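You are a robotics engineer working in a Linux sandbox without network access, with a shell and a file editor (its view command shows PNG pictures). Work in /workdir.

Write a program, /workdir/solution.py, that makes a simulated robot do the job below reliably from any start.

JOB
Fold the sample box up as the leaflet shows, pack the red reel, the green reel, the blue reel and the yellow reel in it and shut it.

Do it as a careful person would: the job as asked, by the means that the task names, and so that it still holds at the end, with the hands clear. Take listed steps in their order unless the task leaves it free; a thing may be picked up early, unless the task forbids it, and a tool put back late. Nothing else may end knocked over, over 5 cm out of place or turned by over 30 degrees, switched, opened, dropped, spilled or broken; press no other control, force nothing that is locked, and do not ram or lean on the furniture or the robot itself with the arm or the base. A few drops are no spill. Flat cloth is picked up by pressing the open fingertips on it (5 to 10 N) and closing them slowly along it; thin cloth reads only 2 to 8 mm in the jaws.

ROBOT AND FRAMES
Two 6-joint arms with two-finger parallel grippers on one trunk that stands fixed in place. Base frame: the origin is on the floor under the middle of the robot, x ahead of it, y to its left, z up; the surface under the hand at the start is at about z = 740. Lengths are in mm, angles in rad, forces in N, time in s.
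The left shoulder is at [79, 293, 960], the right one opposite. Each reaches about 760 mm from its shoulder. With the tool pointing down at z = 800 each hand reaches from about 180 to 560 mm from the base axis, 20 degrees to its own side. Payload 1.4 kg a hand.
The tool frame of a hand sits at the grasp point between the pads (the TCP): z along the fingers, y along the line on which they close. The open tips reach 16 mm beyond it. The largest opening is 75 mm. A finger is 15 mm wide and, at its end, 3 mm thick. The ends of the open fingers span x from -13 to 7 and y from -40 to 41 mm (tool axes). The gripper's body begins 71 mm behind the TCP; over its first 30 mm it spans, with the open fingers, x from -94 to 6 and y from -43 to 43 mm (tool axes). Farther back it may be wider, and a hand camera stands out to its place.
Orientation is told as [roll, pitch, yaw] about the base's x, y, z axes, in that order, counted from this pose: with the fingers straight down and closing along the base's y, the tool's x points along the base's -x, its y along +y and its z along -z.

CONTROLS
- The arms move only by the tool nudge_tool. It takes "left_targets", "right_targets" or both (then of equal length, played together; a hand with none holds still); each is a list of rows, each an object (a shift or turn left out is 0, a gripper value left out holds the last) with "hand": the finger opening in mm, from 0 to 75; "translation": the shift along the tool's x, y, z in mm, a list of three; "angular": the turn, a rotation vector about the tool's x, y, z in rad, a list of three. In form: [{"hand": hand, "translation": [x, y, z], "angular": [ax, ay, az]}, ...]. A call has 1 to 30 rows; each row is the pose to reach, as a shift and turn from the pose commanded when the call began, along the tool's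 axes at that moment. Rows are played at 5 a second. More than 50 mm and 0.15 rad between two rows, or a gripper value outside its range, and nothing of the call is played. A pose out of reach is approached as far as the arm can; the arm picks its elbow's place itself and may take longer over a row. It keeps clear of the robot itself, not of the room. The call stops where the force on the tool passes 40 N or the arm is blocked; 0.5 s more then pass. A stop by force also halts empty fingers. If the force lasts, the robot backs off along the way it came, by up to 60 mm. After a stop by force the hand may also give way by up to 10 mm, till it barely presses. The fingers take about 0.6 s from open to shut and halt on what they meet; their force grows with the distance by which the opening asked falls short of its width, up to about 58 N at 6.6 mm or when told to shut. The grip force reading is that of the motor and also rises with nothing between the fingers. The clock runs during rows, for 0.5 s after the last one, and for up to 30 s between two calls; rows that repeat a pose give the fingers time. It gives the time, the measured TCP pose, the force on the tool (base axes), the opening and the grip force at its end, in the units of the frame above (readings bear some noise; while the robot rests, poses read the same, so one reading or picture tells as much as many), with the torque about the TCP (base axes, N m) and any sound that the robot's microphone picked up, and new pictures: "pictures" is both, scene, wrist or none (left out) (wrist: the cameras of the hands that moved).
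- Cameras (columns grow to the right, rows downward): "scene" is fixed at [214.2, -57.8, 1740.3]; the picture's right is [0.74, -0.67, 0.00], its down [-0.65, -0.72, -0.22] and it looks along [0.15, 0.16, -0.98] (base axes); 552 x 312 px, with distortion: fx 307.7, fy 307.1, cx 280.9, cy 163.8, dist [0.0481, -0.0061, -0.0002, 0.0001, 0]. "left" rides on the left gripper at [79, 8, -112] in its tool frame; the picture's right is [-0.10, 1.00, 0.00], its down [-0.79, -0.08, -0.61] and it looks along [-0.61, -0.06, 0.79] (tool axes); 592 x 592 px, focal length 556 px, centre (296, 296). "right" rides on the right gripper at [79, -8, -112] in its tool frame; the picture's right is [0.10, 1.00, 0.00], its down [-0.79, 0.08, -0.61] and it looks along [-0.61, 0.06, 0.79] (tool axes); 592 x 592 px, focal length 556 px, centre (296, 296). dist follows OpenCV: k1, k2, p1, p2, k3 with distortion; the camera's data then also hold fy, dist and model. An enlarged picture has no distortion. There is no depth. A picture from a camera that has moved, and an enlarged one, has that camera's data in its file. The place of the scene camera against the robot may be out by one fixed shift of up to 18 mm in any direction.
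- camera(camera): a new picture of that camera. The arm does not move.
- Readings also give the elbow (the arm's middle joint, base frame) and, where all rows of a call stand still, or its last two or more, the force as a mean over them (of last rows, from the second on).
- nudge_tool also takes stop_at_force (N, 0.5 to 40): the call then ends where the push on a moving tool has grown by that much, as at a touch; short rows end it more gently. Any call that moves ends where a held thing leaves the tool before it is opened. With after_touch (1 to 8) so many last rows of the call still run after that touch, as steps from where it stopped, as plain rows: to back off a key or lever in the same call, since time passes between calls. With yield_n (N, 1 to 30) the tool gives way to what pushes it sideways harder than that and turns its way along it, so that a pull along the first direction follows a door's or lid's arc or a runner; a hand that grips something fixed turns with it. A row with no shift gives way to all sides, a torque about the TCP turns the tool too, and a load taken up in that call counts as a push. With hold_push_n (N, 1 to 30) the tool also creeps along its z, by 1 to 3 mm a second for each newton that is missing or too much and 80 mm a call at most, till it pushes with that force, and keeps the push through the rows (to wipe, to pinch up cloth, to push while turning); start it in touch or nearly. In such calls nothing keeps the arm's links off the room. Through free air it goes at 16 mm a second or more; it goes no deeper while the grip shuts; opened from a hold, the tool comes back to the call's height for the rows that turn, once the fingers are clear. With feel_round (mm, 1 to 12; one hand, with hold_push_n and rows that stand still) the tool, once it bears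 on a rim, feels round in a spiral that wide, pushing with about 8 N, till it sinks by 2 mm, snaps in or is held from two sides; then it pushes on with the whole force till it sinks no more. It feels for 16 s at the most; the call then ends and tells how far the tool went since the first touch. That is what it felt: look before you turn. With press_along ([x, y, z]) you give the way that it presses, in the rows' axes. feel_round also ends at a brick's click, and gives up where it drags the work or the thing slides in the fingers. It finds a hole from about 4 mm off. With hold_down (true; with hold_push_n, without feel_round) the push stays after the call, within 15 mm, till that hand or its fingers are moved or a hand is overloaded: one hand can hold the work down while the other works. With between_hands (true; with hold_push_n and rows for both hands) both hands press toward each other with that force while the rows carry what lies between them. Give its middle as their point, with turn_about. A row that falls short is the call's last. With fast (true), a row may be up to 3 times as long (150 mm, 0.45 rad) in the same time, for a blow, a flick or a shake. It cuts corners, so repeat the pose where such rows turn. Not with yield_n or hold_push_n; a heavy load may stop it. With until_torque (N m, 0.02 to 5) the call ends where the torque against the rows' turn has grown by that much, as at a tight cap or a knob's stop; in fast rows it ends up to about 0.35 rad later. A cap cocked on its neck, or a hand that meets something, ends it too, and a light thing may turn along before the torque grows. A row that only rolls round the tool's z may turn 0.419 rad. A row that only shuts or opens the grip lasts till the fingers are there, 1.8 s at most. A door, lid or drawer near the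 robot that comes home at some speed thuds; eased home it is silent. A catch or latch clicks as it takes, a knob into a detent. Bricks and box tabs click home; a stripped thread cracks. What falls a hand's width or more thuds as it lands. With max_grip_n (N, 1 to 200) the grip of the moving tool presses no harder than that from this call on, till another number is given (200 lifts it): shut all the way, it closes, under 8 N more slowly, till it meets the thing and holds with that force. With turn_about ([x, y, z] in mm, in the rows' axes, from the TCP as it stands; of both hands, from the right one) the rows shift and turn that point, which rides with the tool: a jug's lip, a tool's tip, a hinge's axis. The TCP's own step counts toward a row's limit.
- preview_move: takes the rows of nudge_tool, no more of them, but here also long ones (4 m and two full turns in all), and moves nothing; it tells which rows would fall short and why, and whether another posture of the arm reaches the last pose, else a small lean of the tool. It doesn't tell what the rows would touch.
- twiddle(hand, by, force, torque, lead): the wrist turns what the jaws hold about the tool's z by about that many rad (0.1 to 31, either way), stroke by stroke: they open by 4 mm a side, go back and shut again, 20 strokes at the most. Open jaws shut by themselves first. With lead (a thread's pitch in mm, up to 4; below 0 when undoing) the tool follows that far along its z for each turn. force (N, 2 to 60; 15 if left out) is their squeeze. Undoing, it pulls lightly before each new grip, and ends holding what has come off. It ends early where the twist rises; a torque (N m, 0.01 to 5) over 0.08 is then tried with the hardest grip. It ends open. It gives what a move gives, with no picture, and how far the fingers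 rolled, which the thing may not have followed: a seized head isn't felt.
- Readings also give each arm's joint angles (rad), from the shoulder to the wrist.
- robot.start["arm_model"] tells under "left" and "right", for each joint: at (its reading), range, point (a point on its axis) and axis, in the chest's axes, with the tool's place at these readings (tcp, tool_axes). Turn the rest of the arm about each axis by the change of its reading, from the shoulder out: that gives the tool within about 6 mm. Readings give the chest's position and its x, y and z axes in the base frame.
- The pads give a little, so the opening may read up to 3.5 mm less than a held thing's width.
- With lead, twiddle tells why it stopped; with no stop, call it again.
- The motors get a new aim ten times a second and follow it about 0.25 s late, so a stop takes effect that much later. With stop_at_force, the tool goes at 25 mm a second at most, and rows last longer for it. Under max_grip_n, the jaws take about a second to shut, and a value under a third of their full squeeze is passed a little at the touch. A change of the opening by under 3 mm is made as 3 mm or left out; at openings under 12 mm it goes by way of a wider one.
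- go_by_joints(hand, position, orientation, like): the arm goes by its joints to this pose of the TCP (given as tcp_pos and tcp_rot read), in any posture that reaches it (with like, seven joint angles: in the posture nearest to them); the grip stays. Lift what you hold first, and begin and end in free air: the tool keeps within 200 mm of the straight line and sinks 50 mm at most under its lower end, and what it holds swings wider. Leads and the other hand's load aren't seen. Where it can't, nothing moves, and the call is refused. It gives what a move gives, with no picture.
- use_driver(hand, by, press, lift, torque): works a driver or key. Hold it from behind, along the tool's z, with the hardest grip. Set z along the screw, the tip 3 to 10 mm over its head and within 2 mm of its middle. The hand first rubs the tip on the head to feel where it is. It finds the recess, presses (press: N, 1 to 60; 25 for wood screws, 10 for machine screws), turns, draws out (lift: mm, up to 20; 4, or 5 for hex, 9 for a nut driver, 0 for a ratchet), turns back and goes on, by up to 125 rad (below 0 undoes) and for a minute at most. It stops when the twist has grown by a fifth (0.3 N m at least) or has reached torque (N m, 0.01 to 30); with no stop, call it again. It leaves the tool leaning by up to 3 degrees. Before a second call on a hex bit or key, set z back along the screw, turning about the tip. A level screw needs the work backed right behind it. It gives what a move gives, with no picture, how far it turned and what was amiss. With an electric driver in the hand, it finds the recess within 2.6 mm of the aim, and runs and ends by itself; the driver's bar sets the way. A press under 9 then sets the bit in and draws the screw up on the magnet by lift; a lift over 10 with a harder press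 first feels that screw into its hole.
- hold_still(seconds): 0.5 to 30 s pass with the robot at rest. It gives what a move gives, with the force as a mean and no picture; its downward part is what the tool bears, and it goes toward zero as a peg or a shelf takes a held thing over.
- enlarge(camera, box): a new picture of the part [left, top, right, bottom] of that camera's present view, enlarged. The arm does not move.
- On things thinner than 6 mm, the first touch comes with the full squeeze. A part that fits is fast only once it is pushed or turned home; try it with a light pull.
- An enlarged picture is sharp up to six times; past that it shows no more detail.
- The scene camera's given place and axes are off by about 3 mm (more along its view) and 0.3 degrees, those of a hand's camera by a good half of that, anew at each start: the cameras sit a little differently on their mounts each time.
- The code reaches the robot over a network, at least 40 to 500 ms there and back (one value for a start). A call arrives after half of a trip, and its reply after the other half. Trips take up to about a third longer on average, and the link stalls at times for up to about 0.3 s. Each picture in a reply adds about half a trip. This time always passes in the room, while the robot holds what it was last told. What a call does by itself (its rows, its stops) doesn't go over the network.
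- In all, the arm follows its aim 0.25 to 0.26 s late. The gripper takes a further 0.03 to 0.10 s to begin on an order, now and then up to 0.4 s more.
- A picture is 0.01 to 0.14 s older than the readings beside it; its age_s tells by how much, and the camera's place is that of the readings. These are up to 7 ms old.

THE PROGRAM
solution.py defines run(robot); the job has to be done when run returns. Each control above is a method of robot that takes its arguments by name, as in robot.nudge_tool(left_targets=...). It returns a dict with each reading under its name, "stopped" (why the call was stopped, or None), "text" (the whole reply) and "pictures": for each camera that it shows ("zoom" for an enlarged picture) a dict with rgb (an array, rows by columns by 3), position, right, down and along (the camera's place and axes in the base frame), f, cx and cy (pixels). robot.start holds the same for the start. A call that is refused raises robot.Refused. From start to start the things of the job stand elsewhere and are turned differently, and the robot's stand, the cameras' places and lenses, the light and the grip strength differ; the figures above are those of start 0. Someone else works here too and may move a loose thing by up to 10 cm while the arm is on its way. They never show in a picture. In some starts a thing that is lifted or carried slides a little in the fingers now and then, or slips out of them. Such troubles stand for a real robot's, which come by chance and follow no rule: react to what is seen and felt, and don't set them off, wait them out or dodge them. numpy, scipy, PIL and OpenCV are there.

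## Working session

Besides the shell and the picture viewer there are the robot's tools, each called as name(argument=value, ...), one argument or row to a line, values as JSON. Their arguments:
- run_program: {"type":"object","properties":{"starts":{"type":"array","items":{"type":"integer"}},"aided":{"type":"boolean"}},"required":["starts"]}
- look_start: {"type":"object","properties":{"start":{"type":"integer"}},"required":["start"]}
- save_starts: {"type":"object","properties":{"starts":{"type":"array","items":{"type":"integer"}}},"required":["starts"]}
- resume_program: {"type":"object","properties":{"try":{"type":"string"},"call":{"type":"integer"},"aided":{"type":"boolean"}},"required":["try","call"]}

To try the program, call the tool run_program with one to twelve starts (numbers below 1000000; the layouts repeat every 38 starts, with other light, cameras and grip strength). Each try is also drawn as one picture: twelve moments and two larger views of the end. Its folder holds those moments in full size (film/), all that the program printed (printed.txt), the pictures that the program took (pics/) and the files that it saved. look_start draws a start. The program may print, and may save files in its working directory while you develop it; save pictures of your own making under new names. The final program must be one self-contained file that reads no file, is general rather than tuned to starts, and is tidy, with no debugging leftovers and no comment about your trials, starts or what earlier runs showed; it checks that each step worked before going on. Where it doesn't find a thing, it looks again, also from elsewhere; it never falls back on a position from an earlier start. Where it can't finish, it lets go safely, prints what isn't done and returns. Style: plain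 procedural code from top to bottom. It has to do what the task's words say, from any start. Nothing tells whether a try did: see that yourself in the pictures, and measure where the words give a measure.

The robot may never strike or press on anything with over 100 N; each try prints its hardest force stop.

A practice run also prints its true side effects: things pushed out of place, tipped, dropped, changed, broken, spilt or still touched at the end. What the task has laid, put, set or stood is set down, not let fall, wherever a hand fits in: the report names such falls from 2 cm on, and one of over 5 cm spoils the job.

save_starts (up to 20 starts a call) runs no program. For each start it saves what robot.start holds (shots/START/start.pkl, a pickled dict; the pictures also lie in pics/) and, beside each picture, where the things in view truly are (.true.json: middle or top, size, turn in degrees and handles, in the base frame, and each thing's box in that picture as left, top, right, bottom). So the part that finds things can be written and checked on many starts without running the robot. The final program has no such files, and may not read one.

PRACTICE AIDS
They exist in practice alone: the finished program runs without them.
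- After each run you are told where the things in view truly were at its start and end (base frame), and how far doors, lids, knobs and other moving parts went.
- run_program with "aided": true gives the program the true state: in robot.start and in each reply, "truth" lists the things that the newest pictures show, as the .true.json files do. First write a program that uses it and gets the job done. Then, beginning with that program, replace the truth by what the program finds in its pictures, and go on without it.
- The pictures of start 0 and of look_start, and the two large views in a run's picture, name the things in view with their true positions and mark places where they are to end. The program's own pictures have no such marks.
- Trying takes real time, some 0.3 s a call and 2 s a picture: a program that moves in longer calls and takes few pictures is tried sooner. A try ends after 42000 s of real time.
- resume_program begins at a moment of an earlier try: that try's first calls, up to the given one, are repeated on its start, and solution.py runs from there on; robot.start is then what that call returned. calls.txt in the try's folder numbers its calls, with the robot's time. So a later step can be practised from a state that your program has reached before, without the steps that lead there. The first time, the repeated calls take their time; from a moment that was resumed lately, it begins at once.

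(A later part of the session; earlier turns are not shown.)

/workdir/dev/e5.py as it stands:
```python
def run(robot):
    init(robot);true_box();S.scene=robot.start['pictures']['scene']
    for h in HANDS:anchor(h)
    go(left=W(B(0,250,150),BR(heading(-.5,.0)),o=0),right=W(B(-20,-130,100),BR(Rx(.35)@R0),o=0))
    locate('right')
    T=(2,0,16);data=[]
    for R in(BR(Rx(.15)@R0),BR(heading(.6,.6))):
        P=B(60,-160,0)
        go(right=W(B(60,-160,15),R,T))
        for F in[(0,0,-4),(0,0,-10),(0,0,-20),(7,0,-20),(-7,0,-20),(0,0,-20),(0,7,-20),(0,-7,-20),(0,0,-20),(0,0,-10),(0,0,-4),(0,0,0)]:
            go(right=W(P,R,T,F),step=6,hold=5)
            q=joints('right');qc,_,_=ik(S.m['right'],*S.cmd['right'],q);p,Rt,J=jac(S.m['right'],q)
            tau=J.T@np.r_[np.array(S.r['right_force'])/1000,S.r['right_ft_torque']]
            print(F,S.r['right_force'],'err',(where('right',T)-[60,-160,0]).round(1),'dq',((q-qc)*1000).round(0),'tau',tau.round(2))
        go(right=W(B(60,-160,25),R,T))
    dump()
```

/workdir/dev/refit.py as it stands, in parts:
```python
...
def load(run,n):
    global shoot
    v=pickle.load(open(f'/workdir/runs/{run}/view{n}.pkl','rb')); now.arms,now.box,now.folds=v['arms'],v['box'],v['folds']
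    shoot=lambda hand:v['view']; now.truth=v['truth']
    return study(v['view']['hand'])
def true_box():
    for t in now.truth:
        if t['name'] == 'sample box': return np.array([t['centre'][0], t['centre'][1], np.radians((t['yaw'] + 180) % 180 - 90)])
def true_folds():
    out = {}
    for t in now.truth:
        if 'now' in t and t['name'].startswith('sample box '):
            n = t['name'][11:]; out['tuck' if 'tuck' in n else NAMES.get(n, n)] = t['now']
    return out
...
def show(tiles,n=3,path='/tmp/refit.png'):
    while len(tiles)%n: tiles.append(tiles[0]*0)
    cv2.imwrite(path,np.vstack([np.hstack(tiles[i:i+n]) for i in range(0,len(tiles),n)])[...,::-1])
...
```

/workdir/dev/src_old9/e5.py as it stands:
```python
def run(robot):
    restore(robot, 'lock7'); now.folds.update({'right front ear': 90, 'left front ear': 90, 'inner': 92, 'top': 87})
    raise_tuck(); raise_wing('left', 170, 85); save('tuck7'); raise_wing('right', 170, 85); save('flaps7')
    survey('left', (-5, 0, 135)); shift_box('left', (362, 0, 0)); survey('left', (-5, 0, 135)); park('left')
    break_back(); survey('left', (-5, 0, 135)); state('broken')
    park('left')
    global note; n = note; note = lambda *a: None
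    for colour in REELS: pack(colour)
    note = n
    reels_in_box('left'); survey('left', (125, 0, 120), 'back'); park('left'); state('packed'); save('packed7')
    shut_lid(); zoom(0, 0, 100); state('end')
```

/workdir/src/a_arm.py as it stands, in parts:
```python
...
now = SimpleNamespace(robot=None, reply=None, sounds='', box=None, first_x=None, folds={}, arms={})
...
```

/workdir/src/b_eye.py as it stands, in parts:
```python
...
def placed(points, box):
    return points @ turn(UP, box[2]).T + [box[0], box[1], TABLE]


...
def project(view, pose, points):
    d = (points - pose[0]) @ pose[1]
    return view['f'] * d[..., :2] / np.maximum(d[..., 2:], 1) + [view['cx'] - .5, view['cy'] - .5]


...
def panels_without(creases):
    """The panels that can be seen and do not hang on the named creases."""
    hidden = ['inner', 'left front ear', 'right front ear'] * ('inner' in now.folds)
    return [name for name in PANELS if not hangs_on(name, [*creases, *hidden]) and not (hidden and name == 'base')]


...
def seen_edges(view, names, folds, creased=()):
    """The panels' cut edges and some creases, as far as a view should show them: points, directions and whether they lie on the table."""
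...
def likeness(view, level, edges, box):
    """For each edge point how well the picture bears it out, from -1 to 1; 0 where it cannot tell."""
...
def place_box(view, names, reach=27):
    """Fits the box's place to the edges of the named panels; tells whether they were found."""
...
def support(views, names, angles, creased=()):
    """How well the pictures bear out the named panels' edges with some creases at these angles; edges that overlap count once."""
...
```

```bash
cd /workdir; cat src/c_zz_lid.py src/d_job.py src/e0.py src/y_aid.py
```

```text
# ---------------------------------------------------------------- the lid

LID_LOOK = (55, 35, 220, -1.1, .4)
AJAR = {'back': 87, 'lid': 75}                               # hides whatever the lid may hide once it has been brought over


def break_back():
    """Takes the lid by a wing and stands it up once, while the other hand holds the box down."""
    def wing(back, jaw=0, h=26):
        R, shift = panel_pose('left wing', {**now.folds, 'back': back})
        return way(in_box(*(R @ [175, 76.9 + h, 0] + shift)), with_box(facing(0, np.interp(back, [0, 85], [.2, 1.1]))), (-2, 0, 4), jaw=jaw)

    start = now.folds['back']
    park('left')
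    hold_down('right', -10, -24, 20, 24, .7)
    move(left=travel('left', wing(start, 40, 66), 815))
    move(step=12, left=wing(start, 40))
    grip('left', wing(start), 8)
    work('left', [wing(angle) for angle in np.arange(start + 4, 89, 4)], 'right', 5)
    ease_off('left', [wing(angle) for angle in np.arange(84, 38, -4)], 'right')
    move(left=[wing(38, 30), wing(38, 30, 85)])
    lift_off('right')
    park('right')
    now.folds['back'] = 36


def raise_lid():
    for _ in range(3):
        survey('left', LID_LOOK, 'back')
        if now.folds['back'] > 22:
            return park('left')
        get_ready('left', (345, 358, 364), OVERVIEW)
        break_back()
    raise Trouble('the lid does not stay up')


def behind_lid(back, lid, clear=0, up=0):
    """The left hand's far pad behind the lid's far end."""
    R, shift = panel_pose('lid', {'back': back, 'lid': lid})
    angle = back + lid
    down = R @ [-20, 0, 0] if angle > 90 else np.array([0, 0, -np.interp(angle, [45, 80], [14, 20])])
    axes = with_box(facing(np.interp(angle, [30, 60], [-1.45, -np.pi / 2]), np.interp(angle, [30, 80], [.95, .65])))
    return way(in_box(*(R @ [250.7, 30, -CARD / 2] + shift + down + [clear, 0, up])), axes, (4, 31, 16), jaw=62)


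def over_corner(lid, tuck, up=0, inside=35):
    """The left hand's far fingertip on the lid, so far from its end, and the near one on the tuck."""
    folds = {'back': 90, 'lid': lid, 'tuck': tuck}
    far, near = (R @ [250.7 + along, 34, -CARD / 2] + shift
                 for along, (R, shift) in ((-inside, panel_pose('lid', folds)), (25, panel_pose('tuck', folds))))
    du, _, dz = far - near - UP * up
    jaw = np.hypot(du, dz)
    return way(in_box(*near) + UP * up, with_box(turn(Y, -np.arctan2(dz, du)) @ facing(-np.pi / 2, .7)), (4, -jaw / 2, 16), jaw=jaw)


def on_lid(lid, up=0):
    """The left hand's far fingertip on the lid, with the near one clear of the front wall."""
    R, shift = panel_pose('lid', {'back': 90, 'lid': lid})
    axes = with_box(turn(Y, .12) @ facing(-np.pi / 2, .65))
    return way(in_box(*(R @ [250.7 - 35, 34, -CARD / 2] + shift + UP * up)), axes, (4, 33, 16), jaw=66)


def stop(u, v=-8, z=36):
    """The right hand's shut fingers beside the box, leaning away from its middle."""
    return way(in_box(u, v, z), with_box(turn(Y, np.clip(u / 150, -.5, .5)) @ facing(np.pi / 2, .75)), (4, np.sign(u) * 3, 16), jaw=0)


def push_lid(ways, most, backed=False):
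    """Takes the left hand through waypoints, while the right one keeps its place if it backs the box."""
    for w in ways:
        backing = dict(right=dict(stop(73), push=needed_push('right', most))) if backed else {}
        move(left=dict(w, push=needed_push('left', most)), **backing)
        if np.linalg.norm(lag('left')) > 24:
            raise Trouble('the lid has caught on something')


def swing_lid():
    """The left hand brings the lid over, while the right one keeps the box from sliding."""
    back, lid = now.folds['back'], now.folds['lid']
    path = [behind_lid(min(90, angle - lid), max(lid, angle - 90)) for angle in np.arange(back + lid + 3, 155, 3)]
    early = max(0, len(path) - 8)
    grip('right', now.arms['right'].goal, 15)
    if early:
        move(step=12, right=travel('right', stop(-83, z=70), 850) + [stop(-83), stop(-75)])
    move(step=15, left=travel('left', behind_lid(back, lid, 14, 40), 930) + [behind_lid(back, lid, 14), behind_lid(back, lid)])
    now.folds.update(AJAR)
    push_lid(path[:early], 4)
    move(right=[stop(-80, -12), stop(-83, -60, 45), stop(-80, -110, 70)] if early else travel('right', stop(0, -130, 90), 850))
    push_lid(path[early:], 4)


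def tuck_in():
    """The right hand backs the box while the left one turns the tuck in and takes it down behind the inner wall."""
    move(step=20, right=[stop(90, -110, 70), stop(90, z=45)])
    move(step=5, right=[stop(81), stop(73)])
    rest = min(now.folds['tuck'], 70)
    push_lid([over_corner(66, rest, 7, inside) for inside in (22, 27, 31, 35)], 4)
    push_lid([over_corner(66, angle) for angle in [*np.linspace(rest, 114, 9), 114, 114]], 10, True)
    push_lid([over_corner(angle, 110) for angle in (68, 70, 72, 74, 76, 76)], 10, True)
    move(left=[over_corner(76, 75, 4), on_lid(77)], right=dict(stop(73), rows=4))
    move(right=[stop(88), stop(90, -110, 70)])
    park('right')


def press_lid(start, push):
    """Presses the lid down flush and lets it go slowly."""
    push_lid([on_lid(angle) for angle in [*np.arange(start + 2, 90, 2), 90, 90]], 10)
    move(left=[dict(on_lid(90), push=now.arms['left'].goal['push'] - UP * push, rows=3), dict(on_lid(90), rows=6)])
    move(step=3, left=on_lid(90, 20))
    lift_off('left', 50)


def shut_lid():
    for attempt in range(6):
        if now.folds.get('lid', 0) < 15:
            get_ready('left', (364, 371, 379), OVERVIEW)
        survey('left', LID_LOOK, 'back', 'lid')
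        park('left')
        angle = now.folds['back'] + now.folds['lid']
        if angle > 176:
            return
        if angle < 166:
            swing_lid()
            tuck_in()
            press_lid(77, 0)
        else:
            move(step=10, left=travel('left', on_lid(angle - 90, 25), 860) + [on_lid(angle - 90)])
            now.folds.update(AJAR)
            press_lid(angle - 90, 2 * attempt)
        park('left')
    raise Trouble('the lid does not stay shut')


# ---------------------------------------------------------------- the job

JOB = [('lay the blank ready', lay_out),
       ('fold the left side up', raise_side, 'left'),
       ('fold the right side up', raise_side, 'right'),
       ('fold the left ears in', fold_ears, 'left'),
       ('fold the right ears in', fold_ears, 'right'),
       ('roll the front wall over', close_front),
       ('fold the tuck up', raise_tuck),
       ('fold the left wing up', raise_wing, 'left'),
       ('fold the right wing up', raise_wing, 'right'),
       ('crease the back wall', raise_lid),
       *[(f'pack the {colour} reel', pack, colour) for colour in REELS],
       ('shut the lid', shut_lid)]


def attempt(what, step, *arguments):
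    """Does a step, letting go and starting it over after any trouble; tells whether it is done."""
    for _ in range(3):
        try:
            step(*arguments)
            return True
        except Trouble as trouble:
            print(f'Trying to {what}: {trouble}.')
        try:
            let_go()
        except Trouble as trouble:
            print(f'Letting go: {trouble}.')
    return False


def run(robot):
    set_up(robot)
    for done, task in enumerate(JOB):
        if not attempt(*task):
            print('Not done:', ', '.join(what for what, *_ in JOB[done:]) + '.')
            return
    print('The box is folded, packed and shut.')
if not MOCK:
    for n, hs in (('break_crease', ()), ('sweep', ()), ('break_ear', ()), ('break_front', ()), ('roll_front', ('right',)), ('lock_front', ()), ('push_lid', ('left', 'right')), ('swing_lid', ())):
        wrap(n, lambda r, *a, n=n, hs=hs: state('    ' + n, *hs))
CHEAT = True

# ================================================================ development aids
import pickle, os, time
np.set_printoptions(precision=2, suppress=True, linewidth=190)
NAMES = {'inner wall': 'inner', 'wall top': 'top', 'front wall': 'front', 'back wall': 'back', 'left lid wing': 'left wing', 'right lid wing': 'right wing', 'lid flap': 'tuck'}
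_call = call
now.count = 0; now.truth = []; now.shots = []
MOCK = bool(os.environ.get('MOCK'))
def call(control, **a):
    r = _call(control, **a); now.count += 1
    if r.get('truth'): now.truth = list({**{t['name']: t for t in now.truth}, **{t['name']: t for t in r['truth']}}.values())
    odd = [l for l in r['text'].split('\n') if not l.startswith(('left_', 'right_', 'chest', 't:', 'left joints', 'right joints')) and l.strip()]
    if odd and control == 'nudge_tool': print('   TEXT', now.count, odd)
    return r
def note(*a):
    if not MOCK: print('  .', *a)
def true_box():
    if MOCK and now.box is not None: return now.box
    for t in now.truth:
        if t['name'] == 'sample box': return np.array([t['centre'][0], t['centre'][1], np.radians((t['yaw'] + 180) % 180 - 90)])
    return now.box
def true_folds():
    out = {}
    for t in now.truth:
        if 'now' in t and t['name'].startswith('sample box '):
            n = t['name'][11:]; out['tuck' if 'tuck' in n else NAMES.get(n, n)] = t['now']
    return out
def scene(): call('camera', camera='scene')
def zoom(u=0, v=0, size=200):
    c = call('camera', camera='scene')['pictures']['scene']; d = (in_box(u, v, 20) - c['position']) @ np.column_stack([c['right'], c['down'], c['along']])
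    x, y = c['f'] * d[:2] / d[2] + [c['cx'], c['cy']]; k = size * c['f'] / d[2]
    return call('enlarge', camera='scene', box=[int(max(0, x - k * 1.3)), int(max(0, y - k * .75)), int(x + k * 1.3), int(y + k * .75)])['pictures']['zoom']
def state(tag, *hands, look=True):
    if MOCK: return
    if look: scene()
    s = f'{tag} #{now.count}'
    for h in hands:
        w = now.arms[h].goal; p, R = tool_pose(h)
        s += f" {h[0]} e{(turn(UP, now.box[2]).T @ (p + R @ w['tip'] - w['at'])).round().astype(int).tolist()} F{np.round(now.reply[h + '_force']).astype(int).tolist()} o{opening(h)} g{now.reply[h + '_grasp_force']:.0f}".replace(', ', ',')
    b = [t for t in now.truth if t['name'] == 'sample box']
    if b: s += f" | {b[0]['centre'][0]:.0f},{b[0]['centre'][1]:.0f},{b[0]['centre'][2]:.0f} y{b[0]['yaw'] + 90:.0f} t{b[0]['tilt']}"
    seen = vars(now).setdefault('shown', {}); new = {n: a for n, a in true_folds().items() if abs(a - seen.get(n, 0)) > 1.5}; seen.update(new)
    s += ' ' + ' '.join((''.join(w[0] for w in n.split()) if ' ' in n else n) + f'={a:.0f}' for n, a in sorted(new.items()))
    print(s, now.sounds); now.sounds = ''
def save(name):
    if MOCK: return
    pickle.dump({k: v for k, v in vars(now).items() if k not in ('robot', 'shots')}, open(f'ck{now.count}.pkl', 'wb'))
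def restore(robot, path):
    vars(now).update(pickle.load(open(path if '/' in path else f'/workdir/ck/{path}.pkl', 'rb'))); now.robot = robot
    if MOCK: robot.adopt(now)
    elif abs(robot.start['t'] - now.reply['t']) > .8: print('RESUME MISMATCH', robot.start['t'], now.reply['t'])
short = lambda n: ''.join(w[0] for w in n.split()) if ' ' in n else n
def wrap(name, after=None, before=None):
    f = globals()[name]
    def g(*a, **k):
        if before: before(*a, **k)
        r = f(*a, **k)
        if after: after(r, *a, **k)
        return r
    globals()[name] = g
def boxerr():
    e = (now.box - true_box()) * [1, 1, 57.3]; return f"{now.box[0]:.0f},{now.box[1]:.0f},{now.box[2] * 57.3:.0f} err {e[0]:.1f},{e[1]:.1f},{e[2]:.1f}"
def after_survey(r, hand, look, *creases):
    t = true_folds(); print(f'  see #{now.count}', hand[0], boxerr(), ' '.join(f"{short(n)}={now.folds[n]:.0f}({t.get(n, np.nan):.0f})" for n in creases), len(r), now.sounds)
    pickle.dump(dict(views=[{k: x for k, x in v.items() if k != 'maps'} for v in r], creases=creases, folds=now.before, true=t, box=true_box(), after=(now.box, dict(now.folds))), open(f'survey{now.count}.pkl', 'wb'))
    for n in creases:
        if CHEAT and n in t and abs(now.folds[n] - t[n]) > 5: print('  WRONG', n); now.folds[n] = t[n]
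CHEAT = False
def before_step(what, *a):
    now.step = [j[0] for j in JOB].index(what); print(f'== {now.step} {what} #{now.count}'); save('')
def resume(robot, path, first=None, last=99):
    restore(robot, path)
    for task in JOB[now.step if first is None else first:last + 1]:
        if not attempt(*task): return print('FAILED')
wrap('attempt', before=before_step)
if not MOCK:
    wrap('survey', after_survey, lambda *a: vars(now).update(before=dict(now.folds), truth=[]))
    wrap('locate', lambda r: print('  locate', boxerr()))
    wrap('place_box', lambda r, *a: r or print('  no fit', now.count))
    wrap('read_creases', lambda r, v, n: r or print('  no angle', n, now.count))
    wrap('match_outline', lambda r, *a: r or print('  no match', now.count))
    wrap('fit_errors', lambda r, *a: setattr(now, 'misses', r))
    wrap('calibrate', lambda r, h: print('  cal', len(now.misses), round(max(now.misses), 2), boxerr()))
else:
    import sys
    def match_outline(*a): return True
    def fit_errors(*a): return [0]
    def locate(): now.box = true_box()
    study = lambda hand: shoot(hand); read_creases = lambda v, c: [now.folds.setdefault(n, 0) for n in c] or True
    def place_box(view, *a):
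        if os.environ.get('OFF'):
            e = np.array(eval(os.environ['OFF'])); p = vars(now).get('place')
            if p and is_at(p): now.box = np.array([p[1 + int(e[0])], e[1] * 15.9, e[2] * .041])
        view['box'] = now.box
        return True
    wrap('get_ready', before=lambda h, p, *a: setattr(now, 'place', p))
    wrap('lock_front', lambda r: setattr(now, 'sounds', 'click'))
    now.put = {}
    wrap('put', lambda r, hand, u, v: now.put.update({c: (u, v) for c in REELS if REELS[c][2] == (u, v)}))

_aims = aims
now.room = 9
def aims(hand, rows):
    out = _aims(hand, rows); w = min(out, key=lambda r: r.room)
    if MOCK and w.room < .04: print('   room', hand, now.count, round(w.room, 3), w.goal['at'].round(), w.aim)
    return out

def room(hand, w):
    arm = now.arms[hand]; p = w['at'] - w['axes'] @ w['tip']; q = posture(hand, p, w['axes']); q, miss = inverse(arm, p, w['axes'], q)
    r = np.minimum(q - arm.limits[:, 0], arm.limits[:, 1] - q)
    return f'{r.min():5.2f}j{r.argmin()}' if miss < 1 else '  far  '
if MOCK:
    lag = lambda hand: np.zeros(3)
    needed_push = lambda hand, most: np.zeros(3)
    if os.environ.get('NOPUSH'): STIFFNESS = STIFFNESS * 1000

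def tab(tag, *hands):
    if MOCK: return
    f = {}
    for c in ('scene', 'right', 'left'):
        call('camera', camera=c); f.update(true_folds())
        if c == 'scene': state(tag, *hands, look=False)
        if {'front', 'top', 'inner'} <= set(f): break
    if {'front', 'top', 'inner'} <= set(f):
        R, s = panel_pose('inner', f); print('      f/t/i', f['front'], f['top'], f['inner'], 'tab', (R @ [-173.9, 0, 0] + s)[[0, 2]].round(1))
    else: print(f)

RECT = {'base': (-71.6, 71.5, -81.5, 81.5), 'front': (-119.7, -71.6, -81.8, 81.8), 'top': (-126.4, -119.7, -78.2, 78.2), 'inner': (-171, -126.4, -77, 77),
        'back': (71.5, 119.6, -80.8, 80.8), 'lid': (119.6, 250.7, -76.9, 76.9), 'tuck': (250.7, 290.2, -65, 65), 'left side': (-68.2, 68.2, 81.5, 128.1),
        'left front ear': (-127, -68.2, 84, 126.4), 'left back ear': (68.2, 122.6, 84, 126.4), 'left wing': (150, 235, 76.9, 115.8)}
RECT.update({n.replace('left', 'right'): (a, b, -d, -c) for n, (a, b, c, d) in RECT.items() if 'left' in n})
def hull_points(o):
    t = np.linspace(0, 1, 39)[:, None]; out = []
    for s in 1, -1:
        a = np.array([[7, o / 2, 16], [7, o / 2 + 3, 16], [-8, o / 2 + 3, 16], [-8, o / 2, 16]]); b = np.array([[7, o / 2, -60], [7, o / 2 + 27, -60], [-80, o / 2 + 27, -60], [-80, o / 2, -60]])
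        for i in range(4):
            for k in np.linspace(0, 1, 7)[:-1]:
                out.append(((a[i] * (1 - k) + a[(i + 1) % 4] * k) * (1 - t) + (b[i] * (1 - k) + b[(i + 1) % 4] * k) * t) * [1, s, 1])
    g = lambda x, y, z: np.stack(np.meshgrid(x, y, z), -1).reshape(-1, 3)
    w = max(o / 2 + 27, 43)
    out += [g(np.linspace(-94, 7, 18), np.linspace(-w, w, 18), [-62, -75]), g([-60, -30, 7], np.linspace(-65, 65, 20), [-80, -100]), g(np.linspace(60, 100, 8), np.linspace(-30, 30, 10), [-105, -125])]
    return np.concatenate(out)
def clearance(p, R, o, folds, limit=12):
    P = (hull_points(o) @ R.T + p - in_box(0, 0, 0)) @ turn(UP, now.box[2]); H = hull_points(o); out = {}
    for n, (a, b, c, d) in RECT.items():
        Q, s = panel_pose(n, folds); L = (P - s) @ Q
        e = np.abs(L - [(a + b) / 2, (c + d) / 2, 0]) - [(b - a) / 2, (d - c) / 2, 1.4]
        dist = np.linalg.norm(e.clip(0), axis=1) + e.max(1).clip(max=0)
        if dist.min() < limit: out[n] = f'{dist.min():.0f}@{H[dist.argmin()].round().astype(int).tolist()}'.replace(' ', '')
    if P[:, 2].min() < limit: out['table'] = f'{P[:, 2].min():.0f}'
    return out
def clear_way(w, folds, o=None, limit=12): return clearance(w['at'] - w['axes'] @ w['tip'], w['axes'], w['jaw'] if o is None else o, {**now.folds, **folds}, limit)

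_shoot = shoot
def shoot(hand):
    v = _shoot(hand)
    if not MOCK:
        now.shots.append(dict(view=v, arms=pickle.loads(pickle.dumps(now.arms)), box=now.box, folds=dict(now.folds), truth=now.truth, first_x=now.first_x, count=now.count, caller=[f.name for f in __import__('traceback').extract_stack()[-8:]]))
        pickle.dump(now.shots.pop(), open(f'view{now.count}.pkl', 'wb'))
    return v
if MOCK:
    def spot_reels(view):
        r = [np.array(t['centre'][:2]) for f in ('scene', 'left', 'right') for t in __import__('json').load(open(f"/workdir/shots/{__import__('sys').argv[1]}/pics/000_{f}.true.json"))['things'] if t['name'] == 'reel']
        r = sorted({tuple(p) for p in r}, key=lambda p: -p[1])
        return {c: in_box(*now.put[c], 0)[:2] if c in now.put else np.array(p) for c, p in zip(REELS, r)}
    _grip = grip
    def grip(hand, w, force):
        o = _grip(hand, w, force)
        if w['tip'][2] == 16 and abs(w['at'][2] - 749) < .1: o = now.reply[hand + '_opening'] = now.arms[hand].goal['jaw'] = 53
        return o
def restore_view(robot, path):
    v = pickle.load(open(path, 'rb')); now.robot, now.reply = robot, robot.start
    now.arms, now.box, now.folds, now.count, now.truth, now.first_x = v['arms'], v['box'], v['folds'], v['count'], v['truth'], v.get('first_x') or v['box'][0]
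    if MOCK: robot.adopt(now)
def trace(*hands, cams=('scene',), every=1):
    """state after each move"""
    global move
    plain = vars(trace).setdefault('plain', move)
    def traced(**k):
        try: plain(**k)
        finally:
            trace.n += 1
            if not MOCK and trace.n % every == 0:
                for c in cams: call('camera', camera=c)
                state('   ', *hands, look=False)
    trace.n = 0; move = traced if hands else plain
def after(robot, run, n):
    """resumes right after the survey that ended at call n"""
    restore_view(robot, f'/workdir/runs/{run}/view{n}.pkl'); s = pickle.load(open(f'/workdir/runs/{run}/survey{n}.pkl', 'rb'))
    now.box, now.folds = s.get('after', (np.mean([v['box'] for v in s['views']], axis=0), {**now.folds, **{c: s['true'][c] for c in s['creases']}}))
```

```bash
cd /workdir; cat dev/lidfit.py; cat src/e5.py; ls runs/108_start3/view* runs/109_start3/view*; tail -30 runs/109_start3/printed.txt
```

```text
exec(open('/workdir/dev/refit.py').read().split("if __name__")[0])
tiles=[]
for run,n in [a.split(':') for a in sys.argv[1:]]:
    v=load(glob.glob(f'/workdir/runs/{run}*')[0].split('/')[-1],n); t=true_folds(); now.folds.update(back=87,lid=75)
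    ok=place_box(v,panels_without(['back'])); v['box']=now.box; t0=time.time()
    names=[k for k in PANELS if hangs_on(k,['back']) or 'side' in k]
    G=[(b,a-b) for b in range(24,60,3) for a in range(b,b+60,2)]+[(b,l) for b in (81,84,87,90) for l in range(51,98,2)]
    for creased in (),('lid','tuck','left wing','right wing'):
        S=np.array([support([v],names,dict(back=b,lid=l),creased) for b,l in G]); o=np.argsort(-S); A=np.array(G).sum(1)
        far=[k for k in o if abs(A[k]-A[o[0]])>8][:2]
        print(run,n,ok,((now.box-true_box())*[1,1,57.3]).round(1),'true',t.get('back'),t.get('lid'),[(G[k],round(float(S[k]),1)) for k in [*o[:2],*far]],round(float(np.median(S)),1),round(time.time()-t0))
    now.folds.update(back=G[o[0]][0],lid=G[o[0]][1]); tiles.append(draw(v,names))
show(tiles,3)
CHEAT = True
def look(b, l):
    if MOCK: now.folds.update(back=b, lid=l)
    try: survey('left', LID_LOOK, 'back', 'lid')
    except Trouble as t:
        print(t); f = true_folds(); now.folds.update(back=f.get('back', b), lid=f.get('lid', l)); now.box = true_box() + [3, -6, 0]
    park('left')
def run(robot):
    after(robot, '107_start3', 732)
    global push_lid
    plain = push_lid
    def push_lid(ways, most, backed=False):
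        for i, w in enumerate(ways):
            plain([w], most, backed)
            if not MOCK and (i == len(ways) - 1 or now.show and i % 4 == 0):
                now.truth = []
                for c in 'scene', 'left', 'right': call('camera', camera=c)
                state(f'{i}', 'left', look=False)
    now.show = False
    look(34, 0)
    swing_lid(); let_go(); state('sprung')
    look(48, 30); now.show = True
    try:
        swing_lid(); tuck_in(); let_go(); state('tucked')
        look(87, 80)
        a = now.folds['back'] + now.folds['lid']
        if a < 166: swing_lid(); tuck_in(); a = 167
        else: move(step=10, left=travel('left', on_lid(a - 90, 25), 860) + [on_lid(a - 90)])
        now.folds.update(AJAR); press_lid(a - 90, 0)
    except Trouble as t:
        print(t); state('x', 'left', 'right'); let_go()
    park('left'); state('end'); look(87, 93)
runs/109_start3/view1011.pkl
runs/109_start3/view1013.pkl
runs/109_start3/view1015.pkl
runs/109_start3/view1017.pkl
runs/109_start3/view735.pkl
runs/109_start3/view737.pkl
runs/109_start3/view801.pkl
runs/109_start3/view803.pkl
runs/109_start3/view805.pkl
runs/109_start3/view925.pkl
runs/109_start3/view927.pkl
runs/109_start3/view929.pkl
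4 #855 l e[2,-1,1] F[4,0,1] o62.0 g0 | 373,9,741 y1 t0 lid=53 
7 #861 l e[2,1,2] F[3,1,1] o62.0 g0 | 373,9,741 y1 t0 lid=62 
0 #867 l e[-5,-1,-3] F[-4,1,2] o43.0 g0 | 370,10,741 y2 t0 lid=66 rbe=93 
3 #873 l e[1,0,1] F[-4,2,1] o54.9 g0 | 370,10,741 y2 t0 lid=64 
0 #877 l e[-3,1,-1] F[4,-1,1] o55.0 g0 | 370,10,741 y2 t0 lid=65 
4 #884 l e[-4,1,-2] F[2,0,-1] o46.1 g0 | 370,10,741 y2 t0 back=85 lfe=90 lid=74 rbe=89 tuck=72 
8 #891 l e[-4,1,-1] F[1,0,0] o36.7 g1 | 377,9,741 y2 t0 tuck=87 
10 #896 l e[-2,2,-1] F[1,0,0] o36.7 g0 | 378,8,741 y0 t0  
0 #900 l e[1,1,2] F[-1,1,2] o36.7 g2 | 378,8,741 y0 t0 tuck=90 
4 #907 l e[-2,0,-4] F[-1,1,4] o36.7 g2 | 375,8,741 y-1 t0 back=88 lid=81 tuck=94 
5 #911 l e[-4,1,-5] F[0,0,1] o36.8 g1 | 374,8,741 y-2 t0  
tucked #923 | 370,9,741 y-2 t0 back=86 lid=79 tuck=92 
  no fit 925
  see #929 l 387,3,-2 err 17.4,-5.9,0.0 back=86(86) lid=78(79) 2 
0 #940 l e[0,0,2] F[-5,1,0] o42.9 g0 | 370,9,741 y-2 t0  
3 #946 l e[-1,-1,0] F[-4,1,0] o54.9 g0 | 370,9,741 y-2 t0  
0 #950 l e[-1,0,0] F[4,-1,0] o54.9 g0 | 370,9,741 y-2 t0  
4 #957 l e[-3,-1,2] F[2,-1,1] o46.0 g0 | 370,9,741 y-2 t0  
8 #964 l e[1,1,0] F[4,0,-2] o36.0 g0 | 372,8,741 y-2 t0 lid=80 
10 #969 l e[1,0,1] F[4,-1,-1] o36.0 g0 | 372,8,741 y-2 t0  
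0 #973 l e[3,-2,4] F[4,-1,0] o36.0 g0 | 372,8,741 y-2 t0  
4 #980 l e[-1,1,-1] F[1,0,4] o35.9 g0 | 372,8,741 y-2 t0 lid=91 tuck=88 
5 #984 l e[-1,1,-2] F[0,1,2] o35.9 g0 | 372,8,741 y-2 t0  
0 #991 l e[-1,2,-4] F[-2,1,2] o66.6 g0 | 372,8,741 y-2 t0  
4 #998 l e[-1,0,-1] F[0,0,1] o66.6 g0  
7 #1004 l e[-1,0,-1] F[-1,0,1] o66.6 g0  
end #1009  
  see #1017 l 386,2,-2 err 14.2,-6.3,-0.2 back=103(87) lid=24(92) 2 
  WRONG back
  WRONG lidls: cannot access 'runs/108_start3/view*': No such file or directory
```

```bash
cd /workdir; cat dev/refit.py | head -40; time python3 dev/lidfit.py 109:735 109:737 109:803 109:805 109:927 109:929 109:1013 109:1015 109:1017
```

```text
import sys, pickle, glob, re, time
exec(open('/workdir/src/a_arm.py').read()+open('/workdir/src/b_eye.py').read())
np.set_printoptions(precision=2, suppress=True, linewidth=190)
NAMES = {'inner wall': 'inner', 'wall top': 'top', 'front wall': 'front', 'back wall': 'back', 'left lid wing': 'left wing', 'right lid wing': 'right wing', 'lid flap': 'tuck'}
def load(run,n):
    global shoot
    v=pickle.load(open(f'/workdir/runs/{run}/view{n}.pkl','rb')); now.arms,now.box,now.folds=v['arms'],v['box'],v['folds']
    shoot=lambda hand:v['view']; now.truth=v['truth']
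    return study(v['view']['hand'])
def true_box():
    for t in now.truth:
        if t['name'] == 'sample box': return np.array([t['centre'][0], t['centre'][1], np.radians((t['yaw'] + 180) % 180 - 90)])
def true_folds():
    out = {}
    for t in now.truth:
        if 'now' in t and t['name'].startswith('sample box '):
            n = t['name'][11:]; out['tuck' if 'tuck' in n else NAMES.get(n, n)] = t['now']
    return out
def draw(view,names=None):
    im=np.array(view['rgb']).copy(); e=seen_edges(view,names or list(PANELS),now.folds); s=likeness(view,1,e,now.box)
    for p,k in zip(project(view,view['pose'],placed(e[:,:3],now.box)),s):
        if abs(p).max()<2000: cv2.circle(im,tuple(int(round(x)) for x in p),2,(0,255,0) if k>0 else (255,0,0) if k<0 else (0,0,255),-1)
    return im
def show(tiles,n=3,path='/tmp/refit.png'):
    while len(tiles)%n: tiles.append(tiles[0]*0)
    cv2.imwrite(path,np.vstack([np.hstack(tiles[i:i+n]) for i in range(0,len(tiles),n)])[...,::-1])
if __name__=='__main__':
    tiles=[]
    for n in sys.argv[2:]:
        for reach in 12,30:
            view=load(sys.argv[1],n); t=time.time(); ok=place_box(view,list(PANELS),reach); e=seen_edges(view,list(PANELS),now.folds); s=likeness(view,1,e,now.box)
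            print(n,reach,ok,now.box*[1,1,57.3],true_box()*[1,1,57.3],(s>0).sum(),(s!=0).sum(),s.sum().round(1),round(time.time()-t,1)); tiles.append(draw(view))
    show(tiles,2)
109 735 True [ 3.7 -4.  -0.9] true 34.1 -0.6 [((33, 0), 40.7), ((33, 2), 40.6), ((24, 18), 34.0), ((39, 58), 31.9)] 24.0 1
109 735 True [ 3.7 -4.  -0.9] true 34.1 -0.6 [((33, 0), 45.7), ((33, 2), 45.3), ((90, 91), 36.8), ((24, 18), 36.8)] 24.8 4
109 737 False [ 4.7 -4.1 -1.1] true 34.1 -0.6 [((33, 0), 31.3), ((33, 2), 30.9), ((90, 59), 28.3), ((24, 18), 27.8)] 20.9 2
109 737 False [ 4.7 -4.1 -1.1] true 34.1 -0.6 [((90, 95), 36.9), ((33, 0), 36.8), ((33, 0), 36.8), ((33, 2), 36.8)] 23.1 4
109 803 False [ 5.1 -2.9 -0.2] true 46.3 30.2 [((45, 34), 44.9), ((48, 30), 44.4), ((57, 12), 35.6), ((54, 16), 35.1)] 24.2 2
109 803 False [ 5.1 -2.9 -0.2] true 46.3 30.2 [((48, 30), 62.3), ((45, 34), 62.1), ((57, 12), 51.4), ((57, 10), 48.1)] 31.5 4
109 805 False [ 8.6 -5.3 -0.8] true 46.3 30.2 [((45, 34), 42.6), ((48, 30), 42.3), ((57, 12), 30.2), ((36, 52), 30.0)] 23.7 1
109 805 False [ 8.6 -5.3 -0.8] true 46.3 30.2 [((48, 30), 51.5), ((45, 34), 51.2), ((57, 12), 42.0), ((57, 10), 37.8)] 24.3 4
109 927 False [ 5.9 -5.1  2.5] true 85.8 78.8 [((90, 61), 26.0), ((87, 65), 25.6), ((87, 55), 24.0), ((90, 51), 23.8)] 7.2 1
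109 927 False [ 5.9 -5.1  2.5] true 85.8 78.8 [((87, 97), 35.8), ((87, 95), 35.3), ((87, 65), 32.1), ((87, 79), 32.1)] 3.1 4
109 929 False [19.1 -6.3  0.5] true 85.8 78.8 [((90, 53), 25.2), ((87, 57), 25.1), ((81, 81), 24.1), ((81, 83), 24.0)] 9.4 2
109 929 False [19.1 -6.3  0.5] true 85.8 78.8 [((90, 91), 30.3), ((90, 89), 29.5), ((87, 59), 24.6), ((90, 53), 24.6)] 4.2 4
109 1013 False [10.7 -4.3  0.5] true 87.3 92.3 [((90, 61), 29.6), ((87, 65), 28.8), ((87, 51), 23.2), ((81, 79), 23.0)] 13.1 2
109 1013 False [10.7 -4.3  0.5] true 87.3 92.3 [((90, 93), 41.5), ((90, 95), 40.7), ((90, 61), 38.0), ((90, 63), 36.9)] 8.9 4
109 1015 False [20.2 -8.   1.9] true 87.3 92.3 [((90, 91), 30.8), ((90, 89), 30.5), ((90, 53), 28.9), ((90, 51), 28.7)] 15.1 2
109 1015 False [20.2 -8.   1.9] true 87.3 92.3 [((90, 91), 39.4), ((87, 95), 38.5), ((90, 53), 28.4), ((87, 57), 27.8)] 9.6 4
109 1017 False [15.  -6.7  0.3] true 87.3 92.3 [((87, 95), 32.9), ((87, 93), 32.9), ((87, 53), 30.4), ((84, 57), 30.3)] 17.4 1
109 1017 False [15.  -6.7  0.3] true 87.3 92.3 [((90, 91), 43.1), ((87, 95), 42.9), ((90, 51), 30.4), ((87, 55), 30.2)] 12.2 4
real	0m45.050s
user	0m45.029s
sys	0m0.136s
```

View /tmp/refit.png

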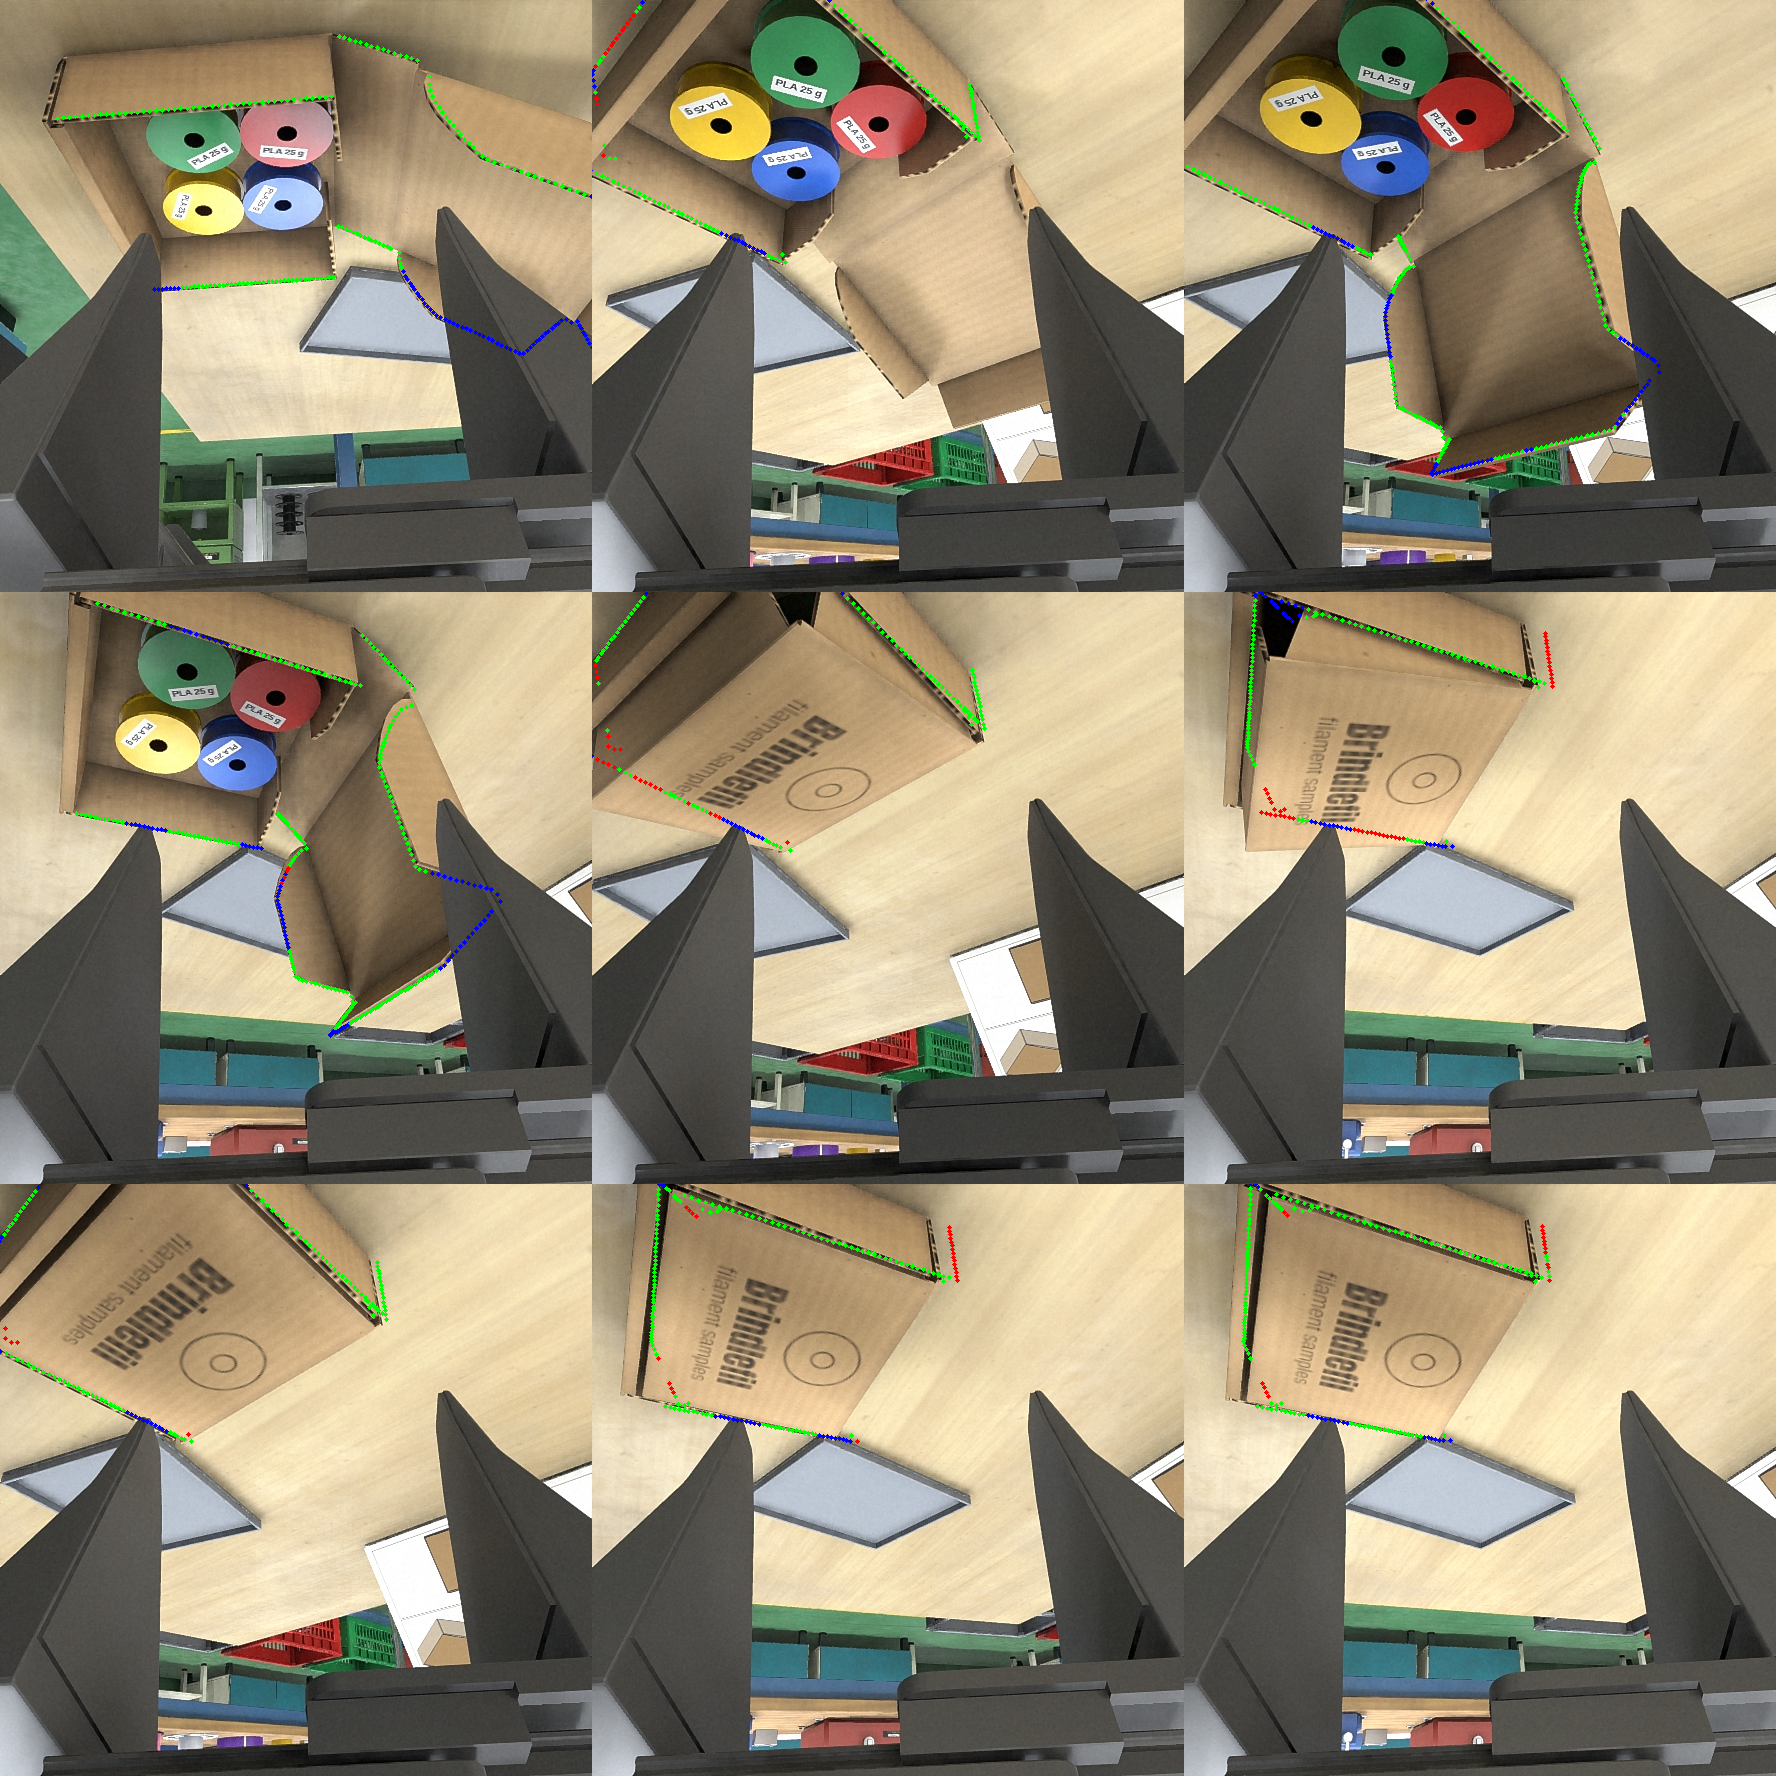

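```bash
cd /workdir; cat > dev/lidfit.py <<'E'
exec(open('/workdir/dev/refit.py').read().split("if __name__")[0])
tiles=[]
for run,n in [a.split(':') for a in sys.argv[1:]]:
    v=load(glob.glob(f'/workdir/runs/{run}*')[0].split('/')[-1],n); t=true_folds(); now.folds.update(back=87,lid=75)
    ok=place_box(v,panels_without(['back'])); v['box']=now.box; t0=time.time()
    G=[(b,a-b) for b in range(24,60,3) for a in range(b,b+60,2)]+[(b,l) for b in (84,87,90) for l in range(51,98,2)]
    LID=('lid','tuck','left wing','right wing')
    for names,creased in ((panels_without([])+['inner'],LID+('top','inner')),):
        S=np.array([support([v],names,dict(back=b,lid=l),creased) for b,l in G]); o=np.argsort(-S); A=np.array(G).sum(1)
        far=[k for k in o if abs(A[k]-A[o[0]])>8][:2]
        print(run,n,ok,((now.box-true_box())*[1,1,57.3]).round(1),'true',t.get('back'),t.get('lid'),[(G[k],round(float(S[k]),1)) for k in [*o[:2],*far]],round(float(np.median(S)),1),round(time.time()-t0))
    now.folds.update(back=G[o[0]][0],lid=G[o[0]][1])
    im=np.array(v['rgb']).copy(); e=seen_edges(v,names,now.folds,creased); s=likeness(v,1,e,now.box)
    for p,k in zip(project(v,v['pose'],placed(e[:,:3],now.box)),s):
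        if abs(p).max()<2000: cv2.circle(im,tuple(int(round(x)) for x in p),1,(0,255,0) if k>0 else (255,0,0) if k<0 else (0,0,255),-1)
    tiles.append(im)
show(tiles,2)
E
time python3 dev/lidfit.py 109:735 109:801 109:925 109:1011
```

```text
109 735 True [ 3.7 -4.  -0.9] true 34.1 -0.6 [((33, 0), 63.5), ((33, 2), 63.0), ((24, 18), 54.6), ((27, 16), 51.6)] 41.3 4
109 801 True [ 3.4 -3.1 -1.2] true 46.3 30.2 [((48, 28), 72.8), ((45, 32), 72.6), ((33, 52), 59.2), ((39, 46), 58.3)] 41.3 4
109 925 True [ 5.3 -4.1 -0.3] true 85.8 78.8 [((90, 91), 47.9), ((87, 93), 47.8), ((90, 75), 42.8), ((87, 79), 41.7)] 22.2 4
109 1011 True [ 4.8 -4.7 -1.5] true 87.3 92.3 [((90, 91), 62.4), ((90, 89), 61.5), ((90, 51), 41.2), ((87, 55), 41.0)] 28.5 4
real	0m21.040s
user	0m21.098s
sys	0m0.112s
```

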